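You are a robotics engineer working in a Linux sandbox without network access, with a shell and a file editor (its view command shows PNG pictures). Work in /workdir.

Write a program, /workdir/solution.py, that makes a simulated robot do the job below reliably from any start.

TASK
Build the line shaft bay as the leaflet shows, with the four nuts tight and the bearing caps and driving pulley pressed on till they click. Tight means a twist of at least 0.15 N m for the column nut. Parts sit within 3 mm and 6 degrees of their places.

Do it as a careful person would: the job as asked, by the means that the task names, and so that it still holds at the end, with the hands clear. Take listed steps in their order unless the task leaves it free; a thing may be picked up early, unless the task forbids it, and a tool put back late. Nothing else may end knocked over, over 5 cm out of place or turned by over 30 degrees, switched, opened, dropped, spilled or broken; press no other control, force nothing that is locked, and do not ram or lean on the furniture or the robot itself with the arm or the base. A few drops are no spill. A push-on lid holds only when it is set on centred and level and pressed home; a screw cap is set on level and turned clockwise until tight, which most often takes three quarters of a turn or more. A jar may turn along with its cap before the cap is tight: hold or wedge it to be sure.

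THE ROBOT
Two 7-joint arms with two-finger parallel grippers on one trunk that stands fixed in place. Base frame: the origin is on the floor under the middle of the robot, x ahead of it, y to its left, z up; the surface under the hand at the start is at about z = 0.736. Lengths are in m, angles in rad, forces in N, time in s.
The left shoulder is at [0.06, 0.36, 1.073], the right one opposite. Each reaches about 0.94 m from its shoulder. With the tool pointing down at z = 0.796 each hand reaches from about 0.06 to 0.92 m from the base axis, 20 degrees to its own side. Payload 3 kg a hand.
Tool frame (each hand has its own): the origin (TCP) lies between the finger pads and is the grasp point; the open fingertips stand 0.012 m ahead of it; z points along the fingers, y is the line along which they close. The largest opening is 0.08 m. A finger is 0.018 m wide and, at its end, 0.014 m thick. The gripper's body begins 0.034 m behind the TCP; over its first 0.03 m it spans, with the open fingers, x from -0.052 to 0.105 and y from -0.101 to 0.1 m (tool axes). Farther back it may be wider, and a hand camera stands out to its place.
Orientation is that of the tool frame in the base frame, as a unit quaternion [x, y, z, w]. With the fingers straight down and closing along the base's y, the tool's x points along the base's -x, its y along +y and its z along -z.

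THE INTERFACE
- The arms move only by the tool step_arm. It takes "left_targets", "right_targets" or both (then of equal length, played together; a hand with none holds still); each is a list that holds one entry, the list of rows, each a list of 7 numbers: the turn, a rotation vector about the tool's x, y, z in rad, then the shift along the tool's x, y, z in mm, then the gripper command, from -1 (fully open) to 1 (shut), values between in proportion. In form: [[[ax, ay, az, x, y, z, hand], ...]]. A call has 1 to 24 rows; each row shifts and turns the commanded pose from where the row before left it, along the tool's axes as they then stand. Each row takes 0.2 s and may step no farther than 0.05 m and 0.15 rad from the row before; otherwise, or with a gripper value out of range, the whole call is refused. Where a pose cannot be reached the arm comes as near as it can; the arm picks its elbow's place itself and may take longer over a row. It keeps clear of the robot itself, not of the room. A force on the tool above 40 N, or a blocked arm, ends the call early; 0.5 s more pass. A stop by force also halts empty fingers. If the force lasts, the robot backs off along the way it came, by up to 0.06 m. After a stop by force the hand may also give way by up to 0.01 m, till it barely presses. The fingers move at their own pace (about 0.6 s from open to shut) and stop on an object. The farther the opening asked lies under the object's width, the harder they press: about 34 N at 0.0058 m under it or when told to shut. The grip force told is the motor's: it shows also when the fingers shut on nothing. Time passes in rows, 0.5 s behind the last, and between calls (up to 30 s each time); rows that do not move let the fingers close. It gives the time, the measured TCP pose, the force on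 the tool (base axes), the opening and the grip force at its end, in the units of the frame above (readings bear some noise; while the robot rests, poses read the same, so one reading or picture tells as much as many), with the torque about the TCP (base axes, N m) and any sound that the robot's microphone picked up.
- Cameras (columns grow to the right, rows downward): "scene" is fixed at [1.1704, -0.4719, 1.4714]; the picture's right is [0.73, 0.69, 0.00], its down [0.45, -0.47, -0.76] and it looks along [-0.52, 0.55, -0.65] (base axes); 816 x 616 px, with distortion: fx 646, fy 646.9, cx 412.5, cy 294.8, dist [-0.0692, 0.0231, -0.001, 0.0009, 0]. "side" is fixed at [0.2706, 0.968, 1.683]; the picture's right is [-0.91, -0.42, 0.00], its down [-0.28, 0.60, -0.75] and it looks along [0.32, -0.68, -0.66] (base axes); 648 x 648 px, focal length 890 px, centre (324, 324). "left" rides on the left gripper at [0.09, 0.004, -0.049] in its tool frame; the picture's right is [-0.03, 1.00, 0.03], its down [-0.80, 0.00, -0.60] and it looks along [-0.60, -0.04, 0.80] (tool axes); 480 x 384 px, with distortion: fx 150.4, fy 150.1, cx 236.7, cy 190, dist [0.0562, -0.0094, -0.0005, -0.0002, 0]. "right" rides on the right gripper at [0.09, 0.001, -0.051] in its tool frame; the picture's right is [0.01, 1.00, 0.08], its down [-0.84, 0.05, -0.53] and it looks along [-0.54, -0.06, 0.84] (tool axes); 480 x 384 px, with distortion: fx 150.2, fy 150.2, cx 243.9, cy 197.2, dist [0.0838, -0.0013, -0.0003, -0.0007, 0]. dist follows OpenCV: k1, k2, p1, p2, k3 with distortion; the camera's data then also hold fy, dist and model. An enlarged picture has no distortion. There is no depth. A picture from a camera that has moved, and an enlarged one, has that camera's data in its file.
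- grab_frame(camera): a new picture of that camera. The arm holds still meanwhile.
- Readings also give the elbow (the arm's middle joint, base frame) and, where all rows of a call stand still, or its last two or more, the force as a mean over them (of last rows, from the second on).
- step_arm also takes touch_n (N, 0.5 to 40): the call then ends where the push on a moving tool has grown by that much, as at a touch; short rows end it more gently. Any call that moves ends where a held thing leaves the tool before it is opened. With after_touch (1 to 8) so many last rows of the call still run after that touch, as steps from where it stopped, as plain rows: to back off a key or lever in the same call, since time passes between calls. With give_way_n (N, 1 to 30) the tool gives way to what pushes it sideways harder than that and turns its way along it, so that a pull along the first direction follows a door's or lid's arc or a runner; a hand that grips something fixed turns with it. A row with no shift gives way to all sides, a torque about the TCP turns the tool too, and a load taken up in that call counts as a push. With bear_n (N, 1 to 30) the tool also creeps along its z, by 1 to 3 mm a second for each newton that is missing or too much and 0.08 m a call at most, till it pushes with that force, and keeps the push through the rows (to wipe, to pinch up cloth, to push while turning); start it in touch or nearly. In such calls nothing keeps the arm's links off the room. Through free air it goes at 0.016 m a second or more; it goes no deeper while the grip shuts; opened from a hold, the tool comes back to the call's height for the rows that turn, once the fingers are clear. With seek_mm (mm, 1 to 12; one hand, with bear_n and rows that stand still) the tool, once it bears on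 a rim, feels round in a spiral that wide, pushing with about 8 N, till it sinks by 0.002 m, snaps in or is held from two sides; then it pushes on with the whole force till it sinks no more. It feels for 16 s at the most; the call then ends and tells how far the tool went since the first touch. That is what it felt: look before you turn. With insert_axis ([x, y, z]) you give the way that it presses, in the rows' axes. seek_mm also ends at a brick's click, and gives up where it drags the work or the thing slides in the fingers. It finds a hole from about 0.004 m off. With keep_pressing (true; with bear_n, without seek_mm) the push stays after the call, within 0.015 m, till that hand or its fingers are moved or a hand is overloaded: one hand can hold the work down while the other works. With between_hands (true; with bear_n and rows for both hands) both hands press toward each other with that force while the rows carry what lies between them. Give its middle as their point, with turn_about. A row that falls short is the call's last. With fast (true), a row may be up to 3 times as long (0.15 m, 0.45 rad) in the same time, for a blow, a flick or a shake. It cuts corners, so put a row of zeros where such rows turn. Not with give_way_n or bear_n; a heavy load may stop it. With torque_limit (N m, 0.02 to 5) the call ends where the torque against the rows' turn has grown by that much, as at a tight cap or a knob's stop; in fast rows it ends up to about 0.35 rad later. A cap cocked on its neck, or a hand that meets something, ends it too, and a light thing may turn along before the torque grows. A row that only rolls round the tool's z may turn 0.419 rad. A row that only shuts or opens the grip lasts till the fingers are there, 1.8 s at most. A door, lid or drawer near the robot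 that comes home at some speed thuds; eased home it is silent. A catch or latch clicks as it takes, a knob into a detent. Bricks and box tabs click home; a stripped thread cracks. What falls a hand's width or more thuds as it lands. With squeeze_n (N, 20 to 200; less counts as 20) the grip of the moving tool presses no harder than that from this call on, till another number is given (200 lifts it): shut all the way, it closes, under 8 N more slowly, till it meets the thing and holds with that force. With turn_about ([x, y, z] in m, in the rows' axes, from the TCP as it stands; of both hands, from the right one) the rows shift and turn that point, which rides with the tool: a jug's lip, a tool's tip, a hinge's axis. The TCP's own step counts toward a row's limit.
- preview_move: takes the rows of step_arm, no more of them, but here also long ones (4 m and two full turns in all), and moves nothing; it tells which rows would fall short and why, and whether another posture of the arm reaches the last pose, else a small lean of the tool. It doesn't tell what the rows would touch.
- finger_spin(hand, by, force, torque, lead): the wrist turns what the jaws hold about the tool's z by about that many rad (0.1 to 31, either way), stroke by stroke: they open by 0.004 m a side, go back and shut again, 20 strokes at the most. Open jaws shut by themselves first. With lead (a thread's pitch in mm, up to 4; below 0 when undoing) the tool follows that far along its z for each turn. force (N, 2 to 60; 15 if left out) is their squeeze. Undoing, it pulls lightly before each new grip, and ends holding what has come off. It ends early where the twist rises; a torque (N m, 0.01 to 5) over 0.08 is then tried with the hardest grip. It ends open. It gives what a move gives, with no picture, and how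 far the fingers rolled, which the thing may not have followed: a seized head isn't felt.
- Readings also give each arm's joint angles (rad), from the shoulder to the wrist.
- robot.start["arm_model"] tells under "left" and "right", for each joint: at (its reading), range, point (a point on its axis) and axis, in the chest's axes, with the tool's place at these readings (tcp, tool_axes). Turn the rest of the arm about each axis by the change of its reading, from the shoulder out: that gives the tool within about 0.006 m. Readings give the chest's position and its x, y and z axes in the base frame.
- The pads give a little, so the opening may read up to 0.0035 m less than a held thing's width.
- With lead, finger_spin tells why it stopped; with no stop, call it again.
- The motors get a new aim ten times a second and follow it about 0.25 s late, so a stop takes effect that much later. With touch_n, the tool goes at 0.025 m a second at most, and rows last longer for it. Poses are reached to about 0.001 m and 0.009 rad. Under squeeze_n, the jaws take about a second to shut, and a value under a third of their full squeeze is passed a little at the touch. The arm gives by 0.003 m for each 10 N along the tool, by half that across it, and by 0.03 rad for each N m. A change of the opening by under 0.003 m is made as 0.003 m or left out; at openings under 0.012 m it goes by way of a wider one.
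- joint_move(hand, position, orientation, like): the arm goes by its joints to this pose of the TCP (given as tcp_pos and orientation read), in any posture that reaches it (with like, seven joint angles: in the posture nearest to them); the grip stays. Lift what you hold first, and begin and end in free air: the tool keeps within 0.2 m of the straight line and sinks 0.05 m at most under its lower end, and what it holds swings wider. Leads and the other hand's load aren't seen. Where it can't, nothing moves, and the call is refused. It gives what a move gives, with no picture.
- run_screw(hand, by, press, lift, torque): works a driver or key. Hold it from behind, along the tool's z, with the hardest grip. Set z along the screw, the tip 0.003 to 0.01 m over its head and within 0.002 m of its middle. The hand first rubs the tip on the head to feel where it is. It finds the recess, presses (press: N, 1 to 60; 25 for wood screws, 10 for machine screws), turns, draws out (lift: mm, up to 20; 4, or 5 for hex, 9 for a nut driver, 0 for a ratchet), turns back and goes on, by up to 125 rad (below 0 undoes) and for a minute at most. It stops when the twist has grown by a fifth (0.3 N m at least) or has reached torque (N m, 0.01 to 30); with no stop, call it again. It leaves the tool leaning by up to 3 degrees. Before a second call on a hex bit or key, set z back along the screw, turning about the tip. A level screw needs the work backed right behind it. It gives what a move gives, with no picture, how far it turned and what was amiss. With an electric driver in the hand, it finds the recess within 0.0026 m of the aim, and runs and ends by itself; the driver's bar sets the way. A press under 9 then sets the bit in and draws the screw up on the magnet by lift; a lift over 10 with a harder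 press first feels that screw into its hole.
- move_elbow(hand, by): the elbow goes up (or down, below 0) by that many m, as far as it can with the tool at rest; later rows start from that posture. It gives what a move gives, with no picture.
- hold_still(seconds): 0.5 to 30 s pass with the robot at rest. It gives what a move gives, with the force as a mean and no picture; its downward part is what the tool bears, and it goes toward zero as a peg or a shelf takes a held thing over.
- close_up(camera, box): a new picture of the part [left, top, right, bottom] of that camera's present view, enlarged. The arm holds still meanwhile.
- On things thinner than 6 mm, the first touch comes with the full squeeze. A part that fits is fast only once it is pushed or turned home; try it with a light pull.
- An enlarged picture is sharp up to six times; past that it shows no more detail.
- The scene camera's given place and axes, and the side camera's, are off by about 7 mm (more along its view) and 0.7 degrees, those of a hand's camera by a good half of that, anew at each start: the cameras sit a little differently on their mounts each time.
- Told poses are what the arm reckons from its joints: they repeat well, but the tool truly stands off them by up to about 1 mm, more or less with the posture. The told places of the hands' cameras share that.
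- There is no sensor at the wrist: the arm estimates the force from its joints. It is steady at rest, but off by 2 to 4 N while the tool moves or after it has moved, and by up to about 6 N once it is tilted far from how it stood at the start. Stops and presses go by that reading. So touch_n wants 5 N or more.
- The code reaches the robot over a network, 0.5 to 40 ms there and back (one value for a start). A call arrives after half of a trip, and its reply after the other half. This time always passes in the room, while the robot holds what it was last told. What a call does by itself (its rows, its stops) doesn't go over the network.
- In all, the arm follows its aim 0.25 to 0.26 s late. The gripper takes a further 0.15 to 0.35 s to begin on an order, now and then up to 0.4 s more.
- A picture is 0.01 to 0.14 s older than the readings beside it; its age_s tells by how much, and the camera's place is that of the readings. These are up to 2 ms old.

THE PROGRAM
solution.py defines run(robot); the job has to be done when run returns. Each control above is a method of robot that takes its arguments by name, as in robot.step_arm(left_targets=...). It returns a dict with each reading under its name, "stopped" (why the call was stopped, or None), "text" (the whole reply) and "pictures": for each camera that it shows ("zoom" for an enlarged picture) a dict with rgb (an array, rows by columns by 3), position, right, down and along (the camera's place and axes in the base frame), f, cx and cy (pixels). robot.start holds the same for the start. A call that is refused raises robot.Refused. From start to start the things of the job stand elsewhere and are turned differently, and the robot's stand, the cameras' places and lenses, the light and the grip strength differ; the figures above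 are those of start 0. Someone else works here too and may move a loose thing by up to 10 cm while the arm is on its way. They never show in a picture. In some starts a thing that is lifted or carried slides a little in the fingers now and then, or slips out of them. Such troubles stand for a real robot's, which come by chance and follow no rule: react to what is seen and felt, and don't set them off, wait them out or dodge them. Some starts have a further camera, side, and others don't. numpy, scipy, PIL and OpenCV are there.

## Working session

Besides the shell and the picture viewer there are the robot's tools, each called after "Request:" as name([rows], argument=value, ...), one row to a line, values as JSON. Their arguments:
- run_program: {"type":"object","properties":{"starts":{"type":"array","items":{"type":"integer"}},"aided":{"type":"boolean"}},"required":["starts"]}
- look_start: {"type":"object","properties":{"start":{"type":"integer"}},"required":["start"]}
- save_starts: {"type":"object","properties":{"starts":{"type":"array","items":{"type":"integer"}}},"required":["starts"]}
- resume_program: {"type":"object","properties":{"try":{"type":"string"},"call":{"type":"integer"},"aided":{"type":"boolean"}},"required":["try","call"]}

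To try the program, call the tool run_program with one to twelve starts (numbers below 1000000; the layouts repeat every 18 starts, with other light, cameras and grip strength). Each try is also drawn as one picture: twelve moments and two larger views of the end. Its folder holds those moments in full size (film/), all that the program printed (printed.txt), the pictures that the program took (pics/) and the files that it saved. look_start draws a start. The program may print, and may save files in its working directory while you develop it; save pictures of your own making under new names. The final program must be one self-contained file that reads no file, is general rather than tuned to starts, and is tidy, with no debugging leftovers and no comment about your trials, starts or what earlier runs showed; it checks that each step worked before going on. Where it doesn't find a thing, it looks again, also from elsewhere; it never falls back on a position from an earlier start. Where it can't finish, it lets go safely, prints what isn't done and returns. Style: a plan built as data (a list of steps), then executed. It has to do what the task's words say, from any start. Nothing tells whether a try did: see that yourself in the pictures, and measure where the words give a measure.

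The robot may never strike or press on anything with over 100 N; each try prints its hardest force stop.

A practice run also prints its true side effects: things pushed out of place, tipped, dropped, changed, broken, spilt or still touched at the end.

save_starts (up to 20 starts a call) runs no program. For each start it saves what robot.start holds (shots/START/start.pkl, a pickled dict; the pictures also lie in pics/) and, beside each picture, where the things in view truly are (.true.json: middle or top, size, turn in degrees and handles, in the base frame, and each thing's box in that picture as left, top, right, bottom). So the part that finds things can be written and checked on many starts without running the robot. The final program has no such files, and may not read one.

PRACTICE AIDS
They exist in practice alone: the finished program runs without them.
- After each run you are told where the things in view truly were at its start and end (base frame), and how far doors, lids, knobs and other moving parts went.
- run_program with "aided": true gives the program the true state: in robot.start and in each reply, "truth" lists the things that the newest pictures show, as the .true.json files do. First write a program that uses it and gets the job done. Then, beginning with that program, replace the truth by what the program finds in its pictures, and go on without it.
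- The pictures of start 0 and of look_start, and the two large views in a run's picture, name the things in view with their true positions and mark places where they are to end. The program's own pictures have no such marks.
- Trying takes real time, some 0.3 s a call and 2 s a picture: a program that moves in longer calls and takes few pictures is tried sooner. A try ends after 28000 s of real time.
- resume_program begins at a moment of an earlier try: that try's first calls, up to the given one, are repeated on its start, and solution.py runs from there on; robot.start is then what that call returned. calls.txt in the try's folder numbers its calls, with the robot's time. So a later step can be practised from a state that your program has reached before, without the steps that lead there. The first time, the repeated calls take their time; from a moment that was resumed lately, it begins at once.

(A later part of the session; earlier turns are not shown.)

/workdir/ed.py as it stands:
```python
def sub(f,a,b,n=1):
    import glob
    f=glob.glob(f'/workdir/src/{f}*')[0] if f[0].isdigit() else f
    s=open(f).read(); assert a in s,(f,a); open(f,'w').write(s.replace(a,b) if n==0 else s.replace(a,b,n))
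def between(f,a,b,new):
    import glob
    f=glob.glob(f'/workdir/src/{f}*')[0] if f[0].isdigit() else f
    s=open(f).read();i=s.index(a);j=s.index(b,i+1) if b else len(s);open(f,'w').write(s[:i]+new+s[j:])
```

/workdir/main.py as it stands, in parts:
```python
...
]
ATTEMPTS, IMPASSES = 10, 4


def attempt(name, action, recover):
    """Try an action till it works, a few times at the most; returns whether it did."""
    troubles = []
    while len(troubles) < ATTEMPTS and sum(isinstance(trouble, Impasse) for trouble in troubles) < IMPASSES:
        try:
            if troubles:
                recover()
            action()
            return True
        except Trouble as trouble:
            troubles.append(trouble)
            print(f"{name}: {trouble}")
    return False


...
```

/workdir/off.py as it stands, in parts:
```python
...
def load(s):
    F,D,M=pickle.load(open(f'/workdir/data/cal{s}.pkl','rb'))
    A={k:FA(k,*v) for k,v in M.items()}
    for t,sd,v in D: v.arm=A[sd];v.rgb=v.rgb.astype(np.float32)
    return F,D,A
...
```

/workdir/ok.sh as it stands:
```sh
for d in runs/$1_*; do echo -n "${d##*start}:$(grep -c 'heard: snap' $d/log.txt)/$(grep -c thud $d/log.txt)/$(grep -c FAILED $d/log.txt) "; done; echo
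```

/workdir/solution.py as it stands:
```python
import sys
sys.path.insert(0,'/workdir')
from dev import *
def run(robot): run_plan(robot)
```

```bash
cd /workdir; sh ok.sh 056; sed -n 230,510p src/50*
```

```text
152:3/0/0 154:3/0/0 155:3/2/0 156:3/0/0 157:3/0/0 158:3/0/0 159:3/0/0 160:3/0/0 161:3/0/0 162:3/0/0 163:3/0/0 164:3/0/0 
    part: Thing
    arm: Arm
    grip: Grip
    start: np.ndarray
    goal: np.ndarray
    opening: float = OPEN


class Bench:
    """What is known of the table and of the things on it, and what the hands can do among them."""

    def __init__(self, arms):
        self.arms, self.table = arms, 740.0
        self.parts, self.fixtures = [], []
        self.floor = np.eye(4)
        self.top = np.zeros(CELLS.shape[:2], bool)      # the cells that are known to be on the table

    @property
    def surface(self):
        """The cells that are well inside the table's edge."""
        return largest(grown(self.top | covered([self.cloud()]), -8))

    def things(self, *without):
        """All that stands on the table."""
        held = [arm.held for arm in self.arms]
        things = [Thing(FLOOR, self.floor), Thing(DECK, self.floor, seat=np.eye(4))] + self.fixtures + self.parts
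        return [thing for thing in things if thing not in without and thing not in held]

    def cloud(self, *without):
        return np.vstack([thing.cloud for thing in self.things(*without)])

    def missing(self):
        return [kind for kind in KINDS.values() if sum(part.kind is kind for part in self.parts) < kind.count]

    def loose(self, kind):
        return [part for part in self.parts if part.kind is kind and part.seat is None]

    def seated(self, kind, seat):
        """The part that sits at this seat, or None."""
        return next((part for part in self.parts
                     if part.kind is kind and part.seat is not None and distance(part.seat, seat) < 20), None)

    @property
    def shaft(self):
        return self.seated(KINDS["shaft"], SHAFT_SEAT)

    def settle(self, part, pose, met):
        """Give a part the pose that was fitted to it; one that sinks into the table is raised, and trusted less."""
        sunk = max(0, self.table - lowest(part.shape, pose))
        part.pose, part.met = shift(z=sunk) @ pose, met - 0.015 * sunk

    def place_floor(self, floor):
        self.floor = floor
        for part in self.parts:
            if part.seat is not None:
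                part.pose = floor @ part.seat

    def hand_clear(self, arm, pose, opening, cloud, fingers=1.0, body=7.0):
        """Whether the hand and the wrist at this pose keep their distance from the table and the cloud."""
        boxes, room, wrist = gripper_boxes(opening), np.repeat((fingers, body), 4), arm.wrist_axis(pose)
        bottoms = pose[2, 3] + np.minimum(boxes[:, 0::2] * pose[2, :3], boxes[:, 1::2] * pose[2, :3]).sum(1)
        underside = wrist[:, 2].min() - WRIST_RADIUS - body
        return (all(bottoms - self.table >= room) and all(gap_to(boxes, pose, cloud) >= room) and underside > self.table
                and (cdist(wrist, cloud[cloud[:, 2] > underside]) > WRIST_RADIUS + body).all())

    def way_in(self, arm, pose, opening, cloud):
        """Whether the open hand can come down to this pose."""
        poses = [lifted(pose, up) for up in (0, 15, 35)]
        poses += [shift(z=up) @ poses[-1] for up in (25, 65, 115)]
        return all(self.hand_clear(arm, pose, opening, cloud) for pose in poses)

    def opening_for(self, arm, pose, span, cloud):
        """How wide the fingers may stand round a span, with nothing else in their way as they shut; or None."""
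        opening = None
        for play, room in ((7, 7), (14, 19), (22, 29)):
            if not self.way_in(arm, pose, span + room, cloud):
                break
            opening = span + play
        return opening

    def passes(self, arm, pose, cloud):
        """Whether the hand at this pose has room to spare for what it holds, or else for opening."""
        if not self.hand_clear(arm, pose, arm.gap, cloud, 12, 15):
            return False
        if arm.held:
            return room_round(arm.held.shape, pose @ arm.grasp, cloud) >= 12
        return self.hand_clear(arm, pose, OPEN, cloud, 12, 15)

    def askance(self, arm, pose, point):
        """Poses that swing about the vertical through a point, from a second angle of view to the given pose."""
        def free(pose):
            return arm.reaches(pose, -15) and self.passes(arm, arm.drawn_in(pose), cloud)

        cloud = self.cloud()
        swings = [[pose, *itertools.takewhile(free, (spun(pose, side * yaw, point) for yaw in (15, 30, 45, 60)))]
                  for side in SIDES]
        best = max(swings, key=lambda swing: len(swing) - self.strain(arm, swing[-1]) / 30)
        return [arm.drawn_in(pose) for pose in best[::-1]]

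    @staticmethod
    def strain(arm, pose):
        """How awkward a pose is for an arm."""
        return np.maximum(0, 30 - arm.slack(pose)) + 0.04 * abs(arm.roll(pose) + 20) + tilt_of(pose @ DOWN) / 2

    def transfers(self, part, start, lie, goals, arms):
        """The ways to take the part, as it lies at start, to one of the goals, if there are any; the best come first."""
        ways, rest = [], start @ inverse(lie.pose)
        starts = [rest @ turn(z=yaw) @ lie.pose @ turn(z=flip) for yaw in lie.turns for flip in part.flips]
        for arm, grip, pose in itertools.product(arms, lie.grips, starts):
            first = pose @ grip.entry
            if arm.reaches(first):
                ends = np.reshape(first @ inverse(grip.pose) if goals is None else goals, (-1, 4, 4))
                last = ends @ grip.pose
                costs = grip.cost + self.strain(arm, first) + self.strain(arm, last) + distance(first, last) / 20
                costs += 60 * sum(distance(first, other) + angle_between(first, other) < 25 for other in part.barred)
                ways += [Transfer(costs[k], part, arm, grip, pose, ends[k]) for k in np.flatnonzero(arm.reaches(last))]
        cloud, openings = self.cloud(part), {}
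        for way in sorted(ways, key=lambda way: way.cost):
            arm, span, first = way.arm, way.grip.span, way.start @ way.grip.entry
            key = arm, first.tobytes()
            if key not in openings:
                openings[key] = self.opening_for(arm, first, span, cloud)
            way.opening = openings[key]
            if way.opening and self.way_in(arm, way.goal @ way.grip.pose, span + 7, cloud):
                yield way

    def transfer(self, part, start, lie, goals, arms):
        return next(self.transfers(part, start, lie, goals, arms), None)

    def spots(self, part, pose, yaws, count=4, apart=35):
        """Free places for a part in a pose, with room for the fingers; the nearest to both shoulders come first."""
        taken = covered(thing.cloud for thing in self.things(part))
        free = self.surface & ~grown(taken, 6)
        farther = np.max([np.linalg.norm(CELLS - arm.shoulder[:2], axis=2) for arm in self.arms], axis=0)
        costs = np.where(grown(taken, 34) | grown(~self.top, apart - 15), np.inf, farther + 20 * grown(taken, 44))
        spots = []
        for yaw in yaws:
            footprint = covered([apply(level(*CELLS[30, 30], 0, yaw) @ pose, part.shape.corners)])[:61, :61]
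            left = np.where(cv2.erode(free.astype(np.uint8), footprint.astype(np.uint8)), costs, np.inf)
            for _ in range(count):
                point = CELLS.reshape(-1, 2)[left.argmin()]
                spots.append((left.min(), level(*point, self.table, yaw) @ pose))
                left[np.hypot(*(CELLS - point).T).T < apart] = np.inf
        return [spot for cost, spot in sorted(spots, key=lambda entry: entry[0]) if cost < np.inf]

    def near_spots(self, part):
        return self.spots(part, part.stand.pose, np.arange(0, part.kind.period or 1, 15))

    def all_spots(self, part, pose):
        return self.spots(part, pose, range(0, 360, 30), 40, 60)

    def move_to(self, part, spot):
        """The best way to stand the part on a spot, or None."""
        return self.transfer(part, part.pose, part.lie, [spot @ same for same in part.kind.symmetries], self.arms)

    def right(self, part):
        """A transfer that tips a fallen part up, or else lays it where a hand can do that; or None."""
        lie = part.lie
        tips, moves = (self.transfers(part, part.pose, lie, self.all_spots(part, pose), self.arms)
                       for pose in (lie.tipped, lie.pose))
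        moves = (way for way in moves
                 if self.transfer(part, way.goal, lie, way.goal @ inverse(lie.pose) @ lie.tipped, self.arms))
        return next(itertools.chain(tips, moves), None)

    def half_turn(self, pulley, arm):
        """A transfer that stands the pulley on the table, and the poses in which the hand goes round it there."""
        lie, cloud = PULLEY_LIES[1], self.cloud(pulley)
        for way in self.transfers(pulley, pulley.pose, lie, self.all_spots(pulley, lie.pose), [arm]):
            for side in SIDES:
                poses = [way.goal @ grip_pose(-7, 180 + side * yaw, 0) for yaw in range(0, 181, 20)]
                poses.append(way.goal @ turn(z=180) @ way.grip.pose)
                if all(arm.reaches(pose) and self.hand_clear(arm, pose, OPEN, cloud, 5, 12) for pose in poses):
                    if self.way_in(arm, poses[-1], OPEN, cloud):
                        return way, poses
        raise Trouble("there is no room to turn the pulley round")

    def stages(self, part):
        """The spots on which a part may be set down on its way, the best first."""
        if self.can_take(part, part.pose):
            yield from self.near_spots(part)
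            yield from self.all_spots(part, part.stand.pose)

    def choose(self, kind, seat, arms):
        """The best next transfer towards filling a seat, or None, and whether it ends there and not on the way."""
        goals = [self.floor @ seat @ symmetry for symmetry in kind.symmetries]
        parts = [part for part in self.loose(kind) if distance(part.pose, goals[0]) < 30] or self.loose(kind)
        for part in parts:
            way = part.fallen and self.right(part)
            if way:
                return way, False
        upright = [part for part in parts if not part.fallen]
        ways = [self.transfer(part, part.pose, part.lie, goals, arms) for part in upright]
        choices = [(way.cost, way, True) for way in ways if way]
        for part in upright:
            for tried, spot in enumerate(self.stages(part)):
                if any(part.lie.holder or cost < 50 + 10 * tried for cost, _, _ in choices):
                    break
                second = self.transfer(part, spot, part.stand, goals, arms)
                first = second and self.move_to(part, spot)
                if first:
                    choices.append((30 + first.cost + second.cost, first, False))
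        if choices:
            return min(choices, key=lambda choice: choice[0])[1:]
        return next(itertools.chain(*map(self.rescues, parts), *map(self.makeshifts, parts)), None), False

    def can_take(self, part, pose):
        return self.transfer(part, pose, part.lie, None, self.arms) is not None

    def without(self, parts, *fixtures):
        """The bench as it would be with some parts gone and more fixtures on it."""
        bench = copy.copy(self)
        bench.parts, bench.fixtures = [part for part in self.parts if part not in parts], [*self.fixtures, *fixtures]
        return bench

    def built(self):
        """The bench as it will be once the frames stand."""
        return self.without([part for part in self.parts if part.shape in (COLUMN, GIRDER)], Thing(BUILT_BAY, self.floor))

    def precaution(self):
        """A transfer that helps a small part which the frames would shut in, or None."""
        built = self.built()
        return next((way for part in built.parts if not built.can_take(part, part.pose) for way in self.rescues(part)), None)

    def rescues(self, stranded):
        """Transfers that bring a part, or else a neighbour that is in the hand's way, to a free spot."""
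        def frees(parts):
            return self.without(parts).can_take(stranded, stranded.pose)

        near = [part for part in self.parts
                if part.seat is None and not part.lie.holder and distance(part.pose, stranded.pose) < 150]
        near.sort(key=lambda part: -distance(part.pose, stranded.pose))
        for part in list(near):
            others = [other for other in near if other is not part]
            near = others if frees(others) else near
        for part in (near or [stranded]) if frees(near) else ():
            for spot in self.near_spots(part) if self.can_take(part, part.pose) else ():
                way = self.move_to(part, spot)
                if way and distance(spot, stranded.pose) > 80 and self.built().can_take(part, spot):
                    yield way

    def pinches(self, part):
        """Makeshift grips, anywhere along a part and aslant to it."""
        def centred(pose):
            local = apply(inverse(pose), own)
            between = local[(abs(local[:, 0]) < 12) & (local[:, 2] < 14), 1]
            if len(between) > 5 and np.ptp(between) < OPEN - 22:
                pose = pose @ shift(y=(between.min() + between.max()) / 2)
                if gap_to(gripper_boxes(0)[4:], pose, own).min() > 5:
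                    yield inverse(part.pose) @ pose, np.ptp(between)

        own, size = part.cloud, part.shape.high - part.shape.low
        length, along = max(0, size.max() / 2 - 8) * (size.max() > 60), part.pose[:3, size.argmax()]
        heading = bearing_of((part.pose @ inverse(part.lie.pose))[:3, 0])
        for offset, yaw, lean, aside in itertools.product(np.linspace(-length, length, 1 + int(length / 10)), SQUARE,
                                                          LEANS + (-40, -50), (0, 6, -6)):
            x, y, z = part.middle + offset * along
            tips = max(z - 5, self.table + 2)
            square = level(x, y, 0, heading + yaw) @ grip_pose(tips, 0, lean, aside)
            for (pose, width), slant, roll in itertools.product(centred(square), range(-56, 57, 14), range(-30, 31, 15)):
                rise = max(0, self.table + 2 + abs(roll) / 2 - tips)
                cost = abs(offset) / 5 + abs(slant) + 3 * abs(aside) + 2 * abs(roll)
                for entry, span in centred(shift(z=rise) @ spun(square, slant, square[:3, 3]) @ turn(x=roll)):
                    yield Grip(pose, width, max(width, span), cost, entry)

    def makeshifts(self, part):
        """Transfers that bring a part which cannot be gripped properly to where it can; if need be, tilted as it is."""
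        spots = [spot for spot in self.spots(part, part.stand.pose, range(0, 360, 30), 8, 60) if self.can_take(part, spot)]
        tilted = [spot @ inverse(part.stand.pose) @ resting(part.shape, part.pose) for spot in spots]
        for way in self.transfers(part, part.pose, Lie(part.pose, list(self.pinches(part))), None, self.arms):
            for goals in (spots, tilted):
                yield from self.transfers(part, way.start, Lie(part.pose, [way.grip]), goals, [way.arm])

    def best_pose(self, poses, opening, arms, touched):
        """Which of the arms and which of the poses are best for touching a thing."""
        cloud = self.cloud(touched)
        choices = [(self.strain(arm, pose), arm, pose) for arm in arms for pose in poses if arm.reaches(pose)]
        for _, arm, pose in sorted(choices, key=lambda choice: choice[0]):
            if self.way_in(arm, pose, opening, cloud):
                return arm, pose
        raise Trouble(f"no hand can get at the {touched.kind.name}")
```

```bash
cd /workdir && cat src/10* src/20*
```

```text
"""Build the line shaft bay as its leaflet shows.

The hand cameras are calibrated against the finger pads and the bay floor. Every part is then found by
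fitting a model of its edges to enlarged pictures: on the table, in the fingers and in its place.
PLAN, at the end of the file, lists the steps. Lengths are in mm and angles in degrees throughout.
"""
import contextlib
import copy
import itertools
from collections import Counter
from dataclasses import dataclass

import cv2
import numpy as np
from scipy.spatial import ConvexHull
from scipy.spatial.distance import cdist
from scipy.spatial.transform import Rotation


class Trouble(Exception):
    """A move or a step did not come out as it should."""


class Impasse(Trouble):
    """A trouble that many more attempts would not mend."""


class Blocked(Impasse):
    """An arm has met something that was not to be in its way."""


# ---------------------------------------------------------------- poses (4 x 4 matrices)

def frame(axes, origin):
    pose = np.eye(4)
    pose[:3, :3], pose[:3, 3] = axes, origin
    return pose


def shift(x=0.0, y=0.0, z=0.0):
    return frame(np.eye(3), (x, y, z))


def turn(x=0.0, y=0.0, z=0.0):
    return frame(cv2.Rodrigues(np.radians([x, y, z], dtype=float))[0], (0, 0, 0))


def nudge(six):
    """A shift (the first three numbers) and a turn (the last three) in one pose."""
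    return shift(*six[:3]) @ turn(*six[3:6])


def level(x, y, z, yaw):
    return shift(x, y, z) @ turn(z=yaw)


def spun(pose, yaw, point):
    """The pose, turned about the vertical through a point."""
    return level(*point, yaw) @ shift(*-point) @ pose


def inverse(pose):
    return frame(pose[:3, :3].T, -pose[:3, :3].T @ pose[:3, 3])


def apply(pose, points):
    return np.asarray(points, float) @ pose[:3, :3].T + pose[:3, 3]


def wrap(angle, period=360.0):
    return (angle + period / 2) % period - period / 2


def bearing_of(vector):
    return np.degrees(np.arctan2(vector[..., 1], vector[..., 0]))


def tilt_of(pose):
    return np.degrees(np.arccos(np.clip(pose[..., 2, 2], -1, 1)))


def turn_between(a, b):
    """The rotation vector that turns pose a into pose b, in a's axes."""
    return Rotation.from_matrix(a[:3, :3].T @ b[:3, :3]).as_rotvec(degrees=True)


def distance(a, b):
    return np.linalg.norm((a - b)[..., :3, 3], axis=-1)


def angle_between(a, b):
    return np.linalg.norm(turn_between(a, b))


def blend(a, b, share):
    axes = a[:3, :3] @ turn(*turn_between(a, b) * share)[:3, :3]
    return frame(axes, a[:3, 3] + (b[:3, 3] - a[:3, 3]) * share)


DOWN = turn(y=180)


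def hand_pose(point, yaw, lean=0.0):
    """The tool at a point. At yaw 0 its camera is on the robot's side; lean tips the fingers away from it."""
    return level(*point, yaw) @ DOWN @ turn(y=-lean)


def lifted(pose, height):
    """The tool, raised in the plane between its fingers, so that they pass a part without hooking it."""
    rise = (0, 0, 1) - pose[2, 1] * pose[:3, 1]
    return shift(*height * rise / np.linalg.norm(rise)) @ pose


def hand_yaw(pose):
    return wrap(bearing_of(pose[..., :3, 1]) - 90)


# ---------------------------------------------------------------- shapes

def box(x0, x1, y0, y1, z0, z1):
    return np.array(list(itertools.product((x0, x1), (y0, y1), (z0, z1))), float)


def slab(width, length, z0, z1, x=0.0, y=0.0):
    return box(x - width / 2, x + width / 2, y - length / 2, y + length / 2, z0, z1)


def circle(diameter, at, axis=2, y=0.0):
    angles = np.arange(36) * np.pi / 18
    points = np.c_[np.cos(angles) * diameter / 2, np.sin(angles) * diameter / 2, np.full(36, float(at))]
    return np.roll(points, axis - 2, axis=1) + (0, y, 0)


def turned(*profile, axis=2, y=0.0):
    """A convex body of revolution, from pairs of a diameter and a place along the axis."""
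    return np.vstack([circle(diameter, at, axis, y) for diameter, at in profile])


def rod(diameter, start, end, axis=2, y=0.0):
    return turned((diameter, start), (diameter, end), axis=axis, y=y)


def rectangle(width, length, z, x=0.0, y=0.0):
    return slab(width, length, z, z, x, y)[[0, 4, 6, 2]]


class Shape:
    """A union of convex solids, with marks (a closed line and the normal of its face) drawn on them."""

    def __init__(self, solids, marks=(), step=1.5, creases=True):
        self.solids, self.planes, lines, skin = solids, [], [], []
        for corners in solids:
            hull = ConvexHull(corners)
            self.planes.append(np.unique(hull.equations.round(5), axis=0))
            for i, others in enumerate(hull.neighbors):
                for j in others[others > i]:
                    n1, n2 = hull.equations[i, :3], hull.equations[j, :3]
                    if n1 @ n2 < 0.9999:
                        a, b = corners[np.intersect1d(hull.simplices[i], hull.simplices[j])]
                        lines.append((a, b, n1, n2, creases and n1 @ n2 < 0.8))
                skin.append(self._cover(*corners[hull.simplices[i]], 2 * step))
        for outline, normal in marks:
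            lines += [(a, b, normal, normal, True) for a, b in zip(outline, np.roll(outline, 1, axis=0))]
        samples = []
        for a, b, n1, n2, crease in lines:
            length = np.linalg.norm(b - a)
            count = max(1, int(length / step))
            samples += [np.r_[a + (b - a) * (k + 0.5) / count, (b - a) / length, n1, n2, crease, min(1, length / step)]
                        for k in range(count)]
        self.samples = np.array(samples)
        points = np.vstack(skin or [self.samples[:, :3]])
        self.cloud = points[np.unique((points / (2 * step)).round(), axis=0, return_index=True)[1]]
        self.low, self.high = points.min(0), points.max(0)
        self.corners = box(*np.c_[self.low, self.high].ravel())
        self.middle = (self.low + self.high) / 2

    @staticmethod
    def _cover(a, b, c, step):
        count = int(max(np.linalg.norm(b - a), np.linalg.norm(c - a), np.linalg.norm(c - b)) / step) + 1
        u, v = np.mgrid[:count + 1, :count + 1].reshape(2, -1)
        keep = u + v <= count
        return a + np.outer(u[keep] / count, b - a) + np.outer(v[keep] / count, c - a)

    def hides(self, points, eye, margin=-0.15):
        """For each point, whether this shape stands between it and the eye."""
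        hidden = np.zeros(len(points), bool)
        for planes in self.planes:
            outside = points @ planes[:, :3].T + planes[:, 3] - margin
            rate = (eye - points) @ planes[:, :3].T + 1e-9
            cross = -outside / rate
            enter = np.where(rate < 0, cross, 0).max(1)
            leave = np.where(rate > 0, cross, 1).min(1)
            hidden |= np.maximum(enter, 0) < np.minimum(leave, 1)
        return hidden

    def edges(self, eye):
        """Points, directions and weights of the edges that an eye sees."""
        s = self.samples
        first = ((eye - s[:, :3]) * s[:, 6:9]).sum(1) > 0
        second = ((eye - s[:, :3]) * s[:, 9:12]).sum(1) > 0
        s = s[(first != second) | (first & (s[:, 12] > 0))]
        s = s[~self.hides(s[:, :3], eye)]
        return s[:, :3], s[:, 3:6], s[:, 13]


UP = np.array([0.0, 0.0, 1.0])
ALONG = np.array([1.0, 0.0, 0.0])
SIDES = (-1, 1)

# Places in the bay floor's frame: x runs along the shaft towards the pulley, y away from the robot.
FRAME_X, STUD_Y = 75.0, 55.0
DECK_Z, CAPITAL_Z, GIRDER_TOP_Z, SHAFT_Z, CHEEK_Z = 20.0, 124.6, 141.0, 157.6, 163.5
SHAFT_X, PULLEY_X = 12.7, 96.0
SHAFT_SEAT = shift(SHAFT_X, 0, SHAFT_Z)
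SOCKETS = [(x * FRAME_X, y * STUD_Y) for y in (1, -1) for x in SIDES]


def socket_walls(x, y):
    wall = np.array([(u, v, z) for u in (-17.6, 17.6)
                     for v, z in ((14.4, 20), (17.6, 20), (14.4, 29.2), (17.6, 29.2), (16.6, 30.5))])
    return [apply(level(x, y, 0, yaw), wall) for yaw in (0, 90, 180, 270)]


WALLS = [wall for socket in SOCKETS for wall in socket_walls(*socket)]
RIVETS = [(circle(2.5, side * 13, 0, y)[::6] + 8 * UP, side * ALONG) for side in SIDES for y in range(-63, 64, 14)]
FLOOR = Shape([slab(249.4, 175.4, 0, 19.2)], step=3)
DECK = Shape(WALLS, [(rectangle(239.2, 167.8, 19.5), UP)], step=2, creases=False)
COLUMN = Shape([slab(27.9, 27.9, 0, 13.6), turned((24, 13), (24, 16.6), (16, 20.5)), turned((16.9, 15), (14.8, 101)),
                turned((14, 90), (22, 99.9)), slab(23.7, 23.7, 99.8, 104.1), turned((5.8, 103), (5.8, 132), (3.6, 133.6))])
STUD = Shape([turned((5.8, 122), (5.8, 132), (3.6, 133.6))], step=0.7)
GIRDER = Shape([slab(23.7, 145.8, 0, 16), slab(23.5, 38.8, 16, 22.6)],
               [(circle(7.9, 8 + 8 * face, y=end * STUD_Y), face * UP) for face in SIDES for end in SIDES] + RIVETS, step=2)
NUT = Shape([rod(24, 4.4, 15.6), rod(18, 0.3, 4.4)],
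            [(circle(23, 16), UP), (circle(6.7, 15.6), UP), (circle(17.6, 0), -UP), (circle(6.7, 0.3), -UP)], creases=False)
BEARING = Shape([slab(16, 32, 0, 10.5)]
                + [np.vstack([box(-8, 8, side * 5.5, side * 16, 10.5, 19.5), box(-8, 8, side * 7.3, side * 16, 21, 21.8)])
                   for side in SIDES]
                + [turned((4, 21.8), (4, 27.8), (2, 29.3), y=side * 11.2) for side in SIDES], step=1.2)
CAP = Shape([slab(15.8, 32.9, 0, 11.7), turned((11, 15.8), (11, 21.8), (8, 23.3), (3, 24))],
            [(circle(5.1, 11.7, y=side * 11.2), UP) for side in SIDES], step=1.2)
SHAFT = Shape([turned((8, -105), (9.9, -103.9), (9.9, 103.9), (8, 105), axis=0)]
              + [rod(17.8, x, x + 4, axis=0) for x in (-77.7, 48.3, 82.7)]
              + [rod(*size, axis=0) for size in ((41.7, -60.3, -49.1), (34, -49.1, -38.1), (25.8, -38.1, -27.6),
                                                 (31.9, 5.5, 33.1))], step=2)
PULLEY = Shape([rod(51.9, -8.7, 8.7, axis=0)],
               [(circle(diameter, side * 8.7, axis=0), side * ALONG) for diameter in (46.1, 19.3) for side in SIDES],
               step=2)
CRADLE = Shape([box(-111, 81, -25, 25, -32.5, -26.5)] + [slab(16, 34, -26.5, 4, x) for x in (-91, 65)], step=3)
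RACK = Shape([slab(36, 58, -30, -18)], step=3)
BUILT_BAY = Shape([slab(184, 156, 20, 165), box(-97, 122, -22, 22, 145, 190)], step=4)
LEAFLET_LEAN = turn(x=60)
LEAFLET = Shape([apply(LEAFLET_LEAN, box(-205, 205, 0, 299, -2, 0))],
                [(apply(LEAFLET_LEAN, rectangle(95, 69, 0, 100.5, 45.5)), LEAFLET_LEAN[:3, 2])], step=5)


def gripper_boxes(gap):
    """The hand as boxes (x0, x1, y0, y1, z0, z1) in the tool frame: pads, fingers, body, camera, wrist."""
    half = gap / 2
    return np.array([(-9, 9, half, half + 14, -6, 12), (-9, 9, -half - 14, -half, -6, 12),
                     (-11, 11, half + 5, half + 27, -34, -8), (-11, 11, -half - 27, -half - 5, -34, -8),
                     (-33, 33, -101, 101, -160, -34), (-52, -33, -20, 20, -90, -45),
                     (33, 110, -20, 20, -85, -35), (-47, 47, -47, 47, -290, -105)], float)


def pad_shape(gap):
    """The edges of the finger pads that the hand's own camera sees sharply."""
    lines = np.array([((8.7, 2, 10.3), (8.7, 6.5, 10.3)), ((-8.7, 1.5, -5), (-8.7, 6.5, -5)),
                      ((8.7, 9.43, -4.5), (8.7, 9.43, 9.5)), ((7.7, 8.04, -5.3), (-7.7, 8.04, -5.3))])
    return Shape([], [((line + (0, gap / 2, 0)) * (1, side, 1), ALONG) for line in lines for side in SIDES], step=1)
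```

```bash
cd /workdir && cat src/30* src/35*; sed -n 538,560p src/50*; cat build.py
```

```text
# ---------------------------------------------------------------- pictures and edge fitting

class View:
    """An enlarged picture of a hand camera, with where the hand stood for it."""

    def __init__(self, picture, arm):
        self.arm, self.tool, self.gap = arm, arm.pose, arm.gap
        self.held = [(arm.held.shape, arm.pose @ arm.grasp)] if arm.held else []
        self.told = camera_pose(picture)
        self.focal, self.centre = picture["f"], np.array([picture["cx"], picture["cy"]])
        self.rgb = cv2.GaussianBlur(picture["rgb"].astype(np.float32), (0, 0), 0.8)
        self.size = np.array(self.rgb.shape[1::-1])

    @property
    def pose(self):
        return self.told @ nudge(self.arm.camera_error)

    def project(self, points):
        """Pixels of points that are given in the camera's frame."""
        return points[..., :2] / np.maximum(points[..., 2:], 1) * self.focal + self.centre

    def pixels(self, points):
        return self.project(apply(inverse(self.pose), points))

    def inside(self, pixels, border=3):
        return ((pixels > border) & (pixels < self.size - 1 - border)).all(-1)

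    def behind_hand(self, points, margin=0.3):
        """For points in the base frame, whether the fingers or the hand's body hide them."""
        to_tool = inverse(self.tool)
        start, eye = apply(to_tool, points)[:, None], apply(to_tool, self.pose[:3, 3])
        boxes = gripper_boxes(self.gap)[:5]
        rate = eye - start + 1e-9
        a, b = (boxes[:, 0::2] - margin - start) / rate, (boxes[:, 1::2] + margin - start) / rate
        return (np.maximum(np.minimum(a, b).max(2), 0) < np.minimum(np.maximum(a, b).min(2), 1)).any(1)

    def channel(self, shape):
        """The picture in which a shape's edges show best."""
        if shape is not DECK:
            return self.rgb
        rgb = self.rgb / self.arm.white * self.arm.white.mean()
        return np.clip((rgb[..., :1] - rgb[..., 2:]) / (rgb.sum(2, keepdims=True) + 30) * 600, 30, 150).repeat(3, 2)

    def edges(self, shape, pose, others=(), of_hand=False):
        """The edge points of a shape (in its own frame) that show here, with pixels, normals and weights."""
        eye = self.pose[:3, 3]
        points, directions, weights = shape.edges(apply(inverse(pose), eye))
        world = apply(pose, points)
        keep = self.inside(self.pixels(world))
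        if not of_hand:
            keep &= ~self.behind_hand(world)
        for other, other_pose in [*others, *(held for held in self.held if held[0] is not shape)]:
            to_other = inverse(other_pose)
            keep[keep] = ~other.hides(apply(to_other, world[keep]), apply(to_other, eye))
        pixels = self.pixels(world[keep])
        along = self.pixels(apply(pose, points[keep] + 0.1 * directions[keep])) - pixels
        normals = along[:, ::-1] * (1, -1) / (np.linalg.norm(along, axis=1, keepdims=True) + 1e-9)
        return points[keep], pixels, normals, weights[keep]


def camera_pose(picture):
    axes = Rotation.from_matrix(np.array([picture["right"], picture["down"], picture["along"]]).T).as_matrix()
    return frame(axes, np.array(picture["position"]) * 1000)


def sample(image, pixels):
    pixels = pixels.astype(np.float32)
    return cv2.remap(image, pixels[..., 0], pixels[..., 1], cv2.INTER_LINEAR, borderMode=cv2.BORDER_REPLICATE)


def nearest_edges(image, pixels, normals, reach):
    """How far along each normal the likeliest edge lies, and how clear it is (0 to 1)."""
    steps = np.arange(-int(reach) - 2, int(reach) + 3)
    across = pixels[:, None] + normals[:, None] * steps[:, None]
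    along = normals[:, None, ::-1] * (1, -1)
    profile = sum(sample(image, across + along * k) for k in range(-2, 3)) / 5
    slope = np.linalg.norm(profile[:, 2:] - profile[:, :-2], axis=2) / 2
    inner = slope[:, 1:-1]
    peaks = (inner >= slope[:, :-2]) & (inner > slope[:, 2:]) & (inner > 1.2)
    best = (peaks * inner / (inner + 6) * np.exp(-(steps[2:-2] / reach) ** 2)).argmax(1)
    rows = np.arange(len(best))
    a, b, c = (slope[rows, best + k] for k in range(3))
    offsets = steps[2:-2][best] + np.clip((a - c) / (2 * np.minimum(a - 2 * b + c, -1e-6)), -0.5, 0.5)
    return offsets, peaks[rows, best] * b * b / (b * b + 9)


@dataclass
class Sight:
    """One shape in one view; place(x) gives the camera's pose and the shape's for the unknowns x."""
    view: View
    shape: Shape
    place: object
    others: list = ()
    of_hand: bool = False


def adjust(sights, spread, reaches, first=()):
    """Fit unknowns (zero, give or take spread) so that the model edges meet those of the pictures.

    Returns the unknowns, the share of the edges that were met, and the length of edge in view.
    """
    spread = np.asarray(spread, float)
    free = np.flatnonzero(spread)
    x, met, length = np.r_[first, np.zeros(len(spread) - len(first))], 0.0, 0.0
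    images = [sight.view.channel(sight.shape) for sight in sights]
    for reach in reaches:
        slopes, offsets, clearness, weights, tolerances = [], [], [], [], []
        for sight, image in zip(sights, images):
            view = sight.view
            camera, pose = sight.place(x)
            points, pixels, normals, weight = view.edges(sight.shape, view.pose @ inverse(camera) @ pose,
                                                         sight.others, sight.of_hand)
            if len(points) < 4:
                continue
            scale = view.focal / np.median(apply(inverse(camera) @ pose, points)[:, 2])
            offset, clear = nearest_edges(image, pixels, normals, np.clip(reach * scale, 2, 40))
            columns = []
            for k in free:
                camera, pose = sight.place(x + 0.01 * (np.arange(len(x)) == k))
                columns.append(((view.project(apply(inverse(camera) @ pose, points)) - pixels) * normals).sum(1) / 0.01)
            slopes.append(np.array(columns).T)
            offsets.append(offset)
            clearness.append(clear)
            weights.append(weight)
            tolerances.append(np.full((len(points), 2), (max(0.5, reach * scale / 4), max(1.0, 0.3 * scale))))
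        if not slopes:
            return x, 0.0, 0.0
        slope, offset, clear, weight, tolerance = map(np.concatenate, (slopes, offsets, clearness, weights, tolerances))
        prior, step = 1 / spread[free] ** 2, np.zeros(len(free))
        for _ in range(6):
            trust = 0.1 * weight * clear / tolerance[:, 0] ** 2 / (1 + ((offset - slope @ step) / tolerance[:, 0]) ** 2)
            step = np.linalg.solve((slope.T * trust) @ slope + np.diag(prior), (slope.T * trust) @ offset - prior * x[free])
        x[free] += step
        length = weight.sum()
        met = (weight * clear * (np.abs(offset - slope @ step) < tolerance[:, 1])).sum() / length
    return x, met, length


FINE = (1.5, 1.0, 0.7, 0.5, 0.5)
WIDE = (5, 4, 3, 2) + FINE
RESTARTS = np.vstack([np.zeros(3), 2 * np.eye(3), -2 * np.eye(3)])


def fit(shape, pose, views, spread, others=(), reaches=FINE, axes=None):
    """Refine a shape's pose by shifts and turns in the frame `axes`; returns it with the share of edges met."""
    axes = shift(*pose[:3, 3]) if axes is None else axes
    local = inverse(axes) @ pose

    def placer(camera):
        return lambda x: (camera, axes @ nudge(x) @ local)

    x, met, length = adjust([Sight(view, shape, placer(view.pose), others) for view in views], spread, reaches)
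    return axes @ nudge(x) @ local, met * min(1, length / 25)


def edge_maps(image, blur):
    """How clear an edge there is at each pixel, for each of eight directions."""
    image = cv2.GaussianBlur(image, (0, 0), max(0.5, 0.25 * blur))
    dx, dy = cv2.Sobel(image, -1, 1, 0, scale=1 / 8), cv2.Sobel(image, -1, 0, 1, scale=1 / 8)
    maps = []
    for angle in np.arange(8) * np.pi / 8:
        slope = np.linalg.norm(dx * np.cos(angle) + dy * np.sin(angle), axis=2)
        slope = np.maximum(slope - 0.7 * np.linalg.norm(dy * np.cos(angle) - dx * np.sin(angle), axis=2), 0)
        maps.append(cv2.GaussianBlur(slope / (slope + 4), (0, 0), max(0.5, 0.4 * blur)))
    return np.pad(np.array(maps), ((0, 0), (1, 1), (1, 1)))


def search(shape, poses, views, span, step=1.0, others=(), plane=np.eye(3)[:2], keep=3, of_hand=False):
    """Try the poses, each shifted up to span along the plane's two directions; returns the best few."""
    anchor = apply(poses[0], shape.middle)
    maps = [edge_maps(view.channel(shape), step * view.focal / np.linalg.norm(anchor - view.pose[:3, 3]))
            for view in views]
    ticks = np.arange(-span, span + step / 2, step)
    shifts = np.array(list(itertools.product(ticks, ticks))) @ plane
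    found = []
    for pose in poses:
        scores, total = np.zeros(len(shifts)), 1.0
        for view, clearness in zip(views, maps):
            points, _, normals, weights = view.edges(shape, pose, others, of_hand)
            thin = slice(None, None, 1 + len(points) // 160)
            bins = (np.arctan2(normals[thin, 1], normals[thin, 0]) * 8 / np.pi).round().astype(int) % 8
            to_camera = inverse(view.pose)
            pixels = view.project(apply(to_camera @ pose, points[thin]) + (shifts @ to_camera[:3, :3].T)[:, None])
            pixels = np.clip(pixels.round().astype(int) + 1, 0, view.size + 1)
            scores += clearness[bins, pixels[..., 1], pixels[..., 0]] @ weights[thin]
            total += weights[thin].sum()
        found.append((scores.max() / total, shift(*shifts[scores.argmax()]) @ pose))
    return [pose for _, pose in sorted(found, key=lambda entry: -entry[0])[:keep]]


def best_fit(shape, poses, views, span, spread, others=(), step=1.0, **options):
    """Search round the poses in the last view, refine the best finds in all views and return the best."""
    finds = search(shape, poses, views[-1:], span, step, others, **options)
    reaches = (2 * step, 1.5 * step) + FINE
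    return max((fit(shape, pose, views, spread, others, reaches) for pose in finds), key=lambda found: found[1])


def calibrate(arm, pad_views, floor_views=(), floor=np.eye(4), reaches=FINE):
    """Correct where the camera sits on the hand; returns the floor's pose and the share of edges met."""
    error = arm.camera_error.copy()

    def placer(view, place):
        return lambda x: (view.told @ nudge(error + x[:6]), place(view, x))

    sights = [Sight(view, pad_shape(view.gap), placer(view, lambda view, x: view.tool), of_hand=True)
              for view in pad_views]
    sights += [Sight(view, DECK, placer(view, lambda view, x: floor @ nudge(x[6:]))) for view in floor_views]
    x, met, _ = adjust(sights, (2, 2, 3, 0.5, 0.5, 0.5, 8, 8, 8, 0, 0, 2), reaches)
    arm.camera_error = error + x[:6]
    return floor @ nudge(x[6:]), met


def calibrate_on_pads(arm, views):
    """A first place for the camera, from two pictures of the open pads and two of the half-shut ones."""
    view, trials = views[0], []
    eye = view.pose[:3, 3]
    ray = (view.tool[:3, 3] - eye) / np.linalg.norm(view.tool[:3, 3] - eye)
    across = np.array([view.tool[:3, 1], np.cross(ray, view.tool[:3, 1])])
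    depths = [shift(*ray * depth) @ view.tool for depth in np.arange(-18, 19, 1.5)]
    for pose in search(pad_shape(view.gap), depths, views[:2], 12, 0.6, plane=across, of_hand=True):
        arm.camera_error = np.r_[view.told[:3, :3].T @ (view.tool - pose)[:3, 3], 0, 0, 0]
        trials.append((calibrate(arm, views)[1], arm.camera_error))
    met, arm.camera_error = max(trials, key=lambda trial: trial[0])
    return met


# ---------------------------------------------------------------- colours and the chart of the table

CELL = 4.0
CELLS = np.stack(np.meshgrid(np.arange(340, 1160, CELL), np.arange(-820, 820, CELL), indexing="ij"), -1)


def table_white(view, table):
    """The colour of the table's cloth in this view."""
    points = np.array([(x, y, table) for x in range(580, 900, 10) for y in range(-500, 500, 10)], float)
    pixels = view.pixels(points)
    colours = sample(view.rgb, pixels[view.inside(pixels) & ~view.behind_hand(points, 3)][None])[0]
    return np.median(colours[colours.min(1) >= np.percentile(colours.min(1), 65)], axis=0)


def colour_masks(view):
    """Which pixels have which of the kit's colours, judged against the table's white."""
    rgb = view.rgb / view.arm.white
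    value = rgb.max(2)
    pale = (value - rgb.min(2)) < 0.2 * value
    bright = np.percentile(value[pale], 80) if pale.mean() > 0.05 else 1.0
    hue, saturation, value = cv2.split(cv2.cvtColor((rgb / bright).astype(np.float32), cv2.COLOR_RGB2HSV))
    return {"green": (hue > 80) & (hue < 180) & (saturation > 0.1),
            "blue": (hue > 180) & (hue < 260) & (saturation > 0.16),
            "warm": ((hue < 70) | (hue > 330)) & (saturation > 0.2),
            "black": (value < 0.45) & (saturation < 0.4),
            "grey": value + saturation < 0.66,
            "any": (saturation > 0.17) | (value < 0.45)}


def grown(cells, margin):
    """A mask of cells, widened by a margin (or narrowed, if that is below zero)."""
    if margin < 0:
        return ~grown(~cells, -margin)
    return cv2.distanceTransform((~cells).astype(np.uint8), cv2.DIST_L2, 5) * CELL <= margin


def largest(cells):
    """The largest connected group of the cells."""
    labels = cv2.connectedComponents(cells.astype(np.uint8))[1]
    return cells & (labels == np.bincount(labels[cells], minlength=1).argmax())


def covered(clouds):
    """The cells under the convex outlines of the clouds."""
    cells = np.zeros(CELLS.shape[:2], np.uint8)
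    for cloud in clouds:
        indices = ((cloud[:, 1::-1] - CELLS[0, 0, ::-1]) / CELL).round().astype(np.int32)
        cv2.fillConvexPoly(cells, cv2.convexHull(indices), 1)
    return cells > 0


def silhouettes(view, things):
    """The pixels that the things cover."""
    mask = np.zeros(view.rgb.shape[:2], np.uint8)
    for thing in things:
        for solid in thing.shape.solids:
            pixels = np.clip(view.pixels(apply(thing.pose, solid)), -5000, 5000)
            cv2.fillConvexPoly(mask, cv2.convexHull(pixels.round().astype(np.int32)), 1)
    return cv2.dilate(mask, np.ones((5, 5), np.uint8)) > 0


def chart(view, mask, heights):
    """The cells of the table over which the view shows the mask at all of these heights."""
    found = np.ones(CELLS.shape[:2], bool)
    for z in heights:
        points = np.dstack([CELLS, np.full(CELLS.shape[:2], z)])
        pixels = view.pixels(points)
        found &= view.inside(pixels) & (sample(mask.astype(np.float32), pixels) > 0.5)
        found[found] = ~view.behind_hand(points[found], 3)
    return found


def patches(cells, shortest, longest):
    """The middles of the connected groups of cells whose length lies in a range, the largest first."""
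    count, labels = cv2.connectedComponents(cells.astype(np.uint8))
    groups = sorted((CELLS[labels == label].astype(np.float32) for label in range(1, count)), key=len, reverse=True)
    outlines = [cv2.minAreaRect(group) for group in groups if len(group) > 4]
    return [np.array(centre) for centre, sides, _ in outlines if shortest <= max(sides) + CELL <= longest]



    def route(self, arm, goal):
        """The legs of the lowest way up, across and down that passes everything with room to spare."""
        cloud, start = self.cloud(), arm.pose
        least = max(start[2, 3], goal[2, 3], 0 if arm.held else self.table + 170)
        for height in least + np.arange(0, 300, 15):
            ends = [shift(z=height - pose[2, 3]) @ pose for pose in (start, goal)]
            across = self.detour(arm, *ends) if arm.held else arm.sweep(*ends)
            if all(self.passes(arm, pose, cloud) for pose in across):
                return [across[:1], across[1:], [arm.drawn_in(goal)]]
        raise Trouble("no free way for the hand")


import glob
open('/workdir/main.py','w').write(''.join(open(f).read() for f in sorted(glob.glob('/workdir/src/*.py'))).rstrip()+'\n')
```

```bash
cd /workdir && f=$(ls shots/100/pics/*scene*.true.json); python3 -c "
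import json,sys
d=json.load(open('$f'))
print(type(d), list(d)[:5] if isinstance(d,dict) else len(d))
t=d if isinstance(d,list) else list(d.values())[0]
print(json.dumps(d)[:1200])
"; awk 'length>130' main.py | wc -l; python3 - <<'EOF'
import ast,re,collections
src=open('/workdir/main.py').read(); tree=ast.parse(src)
names=collections.Counter(re.findall(r'[A-Za-z_][A-Za-z_0-9]*',re.sub(r'""".*?"""','',re.sub(r'#.*','',src),flags=re.S)))
defs=set()
for n in ast.walk(tree):
    if isinstance(n,(ast.FunctionDef,ast.ClassDef)): defs.add(n.name)
    if isinstance(n,ast.Name) and isinstance(n.ctx,ast.Store): defs.add(n.id)
    if isinstance(n,ast.Attribute) and isinstance(n.ctx,ast.Store): defs.add(n.attr)
    if isinstance(n,ast.arg): defs.add(n.arg)
    if isinstance(n,ast.alias): defs.add(n.asname or n.name)
print([d for d in defs if names[d]<2])
for f in ast.walk(tree):
    if isinstance(f,ast.FunctionDef):
        st={n.id for n in ast.walk(f) if isinstance(n,ast.Name) and isinstance(n.ctx,ast.Store)}|{a.arg for a in f.args.args}
        ld={n.id for n in ast.walk(f) if isinstance(n,ast.Name) and isinstance(n.ctx,ast.Load)}
        u=st-ld-{'_','self'}
        if u: print(f.name,u)
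EOF
grep -n "TAKE" runs/056_start160/log.txt | cut -c1-200 | head -12
```

```text
<class 'dict'> ['time_s', 'things']
{"time_s": 0.0, "things": [{"name": "bay floor", "centre": [0.738, -0.098, 0.755], "size": [0.25, 0.176, 0.03], "yaw": -89.0, "tilt": 0, "foot_top_z": [0.74, 0.77], "box": [328, 277, 486, 383]}, {"name": "bay column", "centre": [0.839, 0.057, 0.807], "size": [0.028, 0.028, 0.134], "yaw": -114.0, "tilt": 0, "foot_top_z": [0.74, 0.874], "box": [294, 287, 322, 363]}, {"name": "bay column", "centre": [0.803, 0.108, 0.807], "size": [0.028, 0.028, 0.134], "yaw": -116.0, "tilt": 0, "foot_top_z": [0.74, 0.874], "box": [292, 309, 321, 390]}, {"name": "bay column", "centre": [0.846, -0.269, 0.807], "size": [0.028, 0.028, 0.134], "yaw": -66.0, "tilt": 0, "foot_top_z": [0.74, 0.874], "box": [397, 210, 412, 275]}, {"name": "bay column", "centre": [0.928, -0.373, 0.807], "size": [0.028, 0.028, 0.134], "yaw": -53.0, "tilt": 0, "foot_top_z": [0.74, 0.874], "box": [388, 184, 402, 246]}, {"name": "bay girder", "centre": [0.802, 0.229, 0.751], "size": [0.024, 0.146, 0.023], "yaw": -86.0, "tilt": 0, "foot_top_z": [0.74, 0.763], "box": [211, 401, 306, 451]}, {"name": "shaft bearing", "centre": [0.674, 0.07, 0.755], "size": [0.016, 0.032, 0.03], "yaw": -110.0, "tilt": 0, "foot_top_z": [0.74, 0.769], "bo
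0
[]
178:  TAKE cap 0 left w16 cost35 [632.  88. 765.] yaw7 tilt0 roll32 bend[32.  0.] slack165 -> [584. -24. 765.] yaw-90 tilt0 roll-54 bend[34.  0.] slack149
212:  TAKE column 0 right w24 cost27 [ 759. -298.  853.] yaw-14 tilt10 roll20 bend[33.  3.] slack137 -> [778. -25. 873.] yaw87 tilt10 roll-64 bend[57.  9.] slack31
262:  TAKE column 0 right w24 cost34 [ 891. -349.  854.] yaw-20 tilt20 roll22 bend[38.  7.] slack35 -> [ 770. -175.  874.] yaw-3 tilt20 roll19 bend[24.  6.] slack135
302:  TAKE column 0 left w24 cost36 [857. 186. 854.] yaw-44 tilt10 roll-33 bend[54.  5.] slack21 -> [668. -20. 873.] yaw-93 tilt10 roll-63 bend[44.  9.] slack107
346:  TAKE column 0 left w24 cost43 [861. 118. 854.] yaw-45 tilt20 roll-30 bend[41. 10.] slack27 -> [ 661. -169.  874.] yaw-93 tilt20 roll-55 bend[43. 16.] slack47
388:  TAKE girder 0 left w24 cost18 [766. 233. 763.] yaw4 tilt0 roll15 bend[44.  0.] slack81 -> [723. -22. 888.] yaw-3 tilt0 roll27 bend[62.  0.] slack42
430:  TAKE girder 0 left w24 cost16 [768. 342. 763.] yaw-26 tilt0 roll-24 bend[42.  0.] slack91 -> [564. 168. 763.] yaw-90 tilt0 roll-69 bend[21.  0.] slack256
461:  TAKE girder 0 right w24 cost22 [564. 168. 763.] yaw90 tilt0 roll-44 bend[46.  0.] slack69 -> [ 715. -172.  888.] yaw-3 tilt0 roll19 bend[49.  0.] slack125
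508:  TAKE nut 0 right w24 cost23 [563. -69. 764.] yaw45 tilt10 roll-16 bend[11.  3.] slack245 -> [778. -25. 911.] yaw42 tilt10 roll-18 bend[52.  3.] slack48
595:  TAKE nut 0 right w24 cost13 [ 645. -253.  763.] yaw90 tilt0 roll-80 bend[27.  0.] slack202 -> [ 770. -175.  910.] yaw27 tilt0 roll-13 bend[59.  0.] slack72
680:  TAKE nut 0 left w24 cost10 [564.  18. 763.] yaw-60 tilt0 roll-26 bend[29.  0.] slack188 -> [668. -20. 910.] yaw-48 tilt0 roll-16 bend[56.  0.] slack89
774:  TAKE nut 0 right w24 cost10 [ 585. -253.  763.] yaw45 tilt0 roll-34 bend[21.  0.] slack260 -> [ 661. -169.  910.] yaw42 tilt0 roll-25 bend[46.  0.] slack176
```

```bash
cd /workdir && cat > e_.py <<'EOF'
from ed import *
sub('80','''ATTEMPTS, IMPASSES = 10, 4
''','''ATTEMPTS, IMPASSES = 10, 4
NUMERIC_FAULTS = (ValueError, cv2.error)    # as when a picture leaves the fitting nothing to work on
''')
sub('80','except Trouble as trouble:','except (Trouble, *NUMERIC_FAULTS) as trouble:')
EOF
python3 e_.py && python3 build.py && cp main.py solution.py && python3 -c "import solution; print(len(solution.PLAN))" && cp -r src old/src_057 && cp main.py old/main_057.py && grep -n "open(\|/workdir\|import os\|import sys" solution.py; md5sum solution.py; python3 -c "
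print([s%18 for s in [2016,3025,4034,5061,6052,7061,8070,9079,10088,11097,12106,13115]])"
```

```text
18
af10cf3ea7404f9746a5f9be60581775  solution.py
[0, 1, 2, 3, 4, 5, 6, 7, 8, 9, 10, 11]
```

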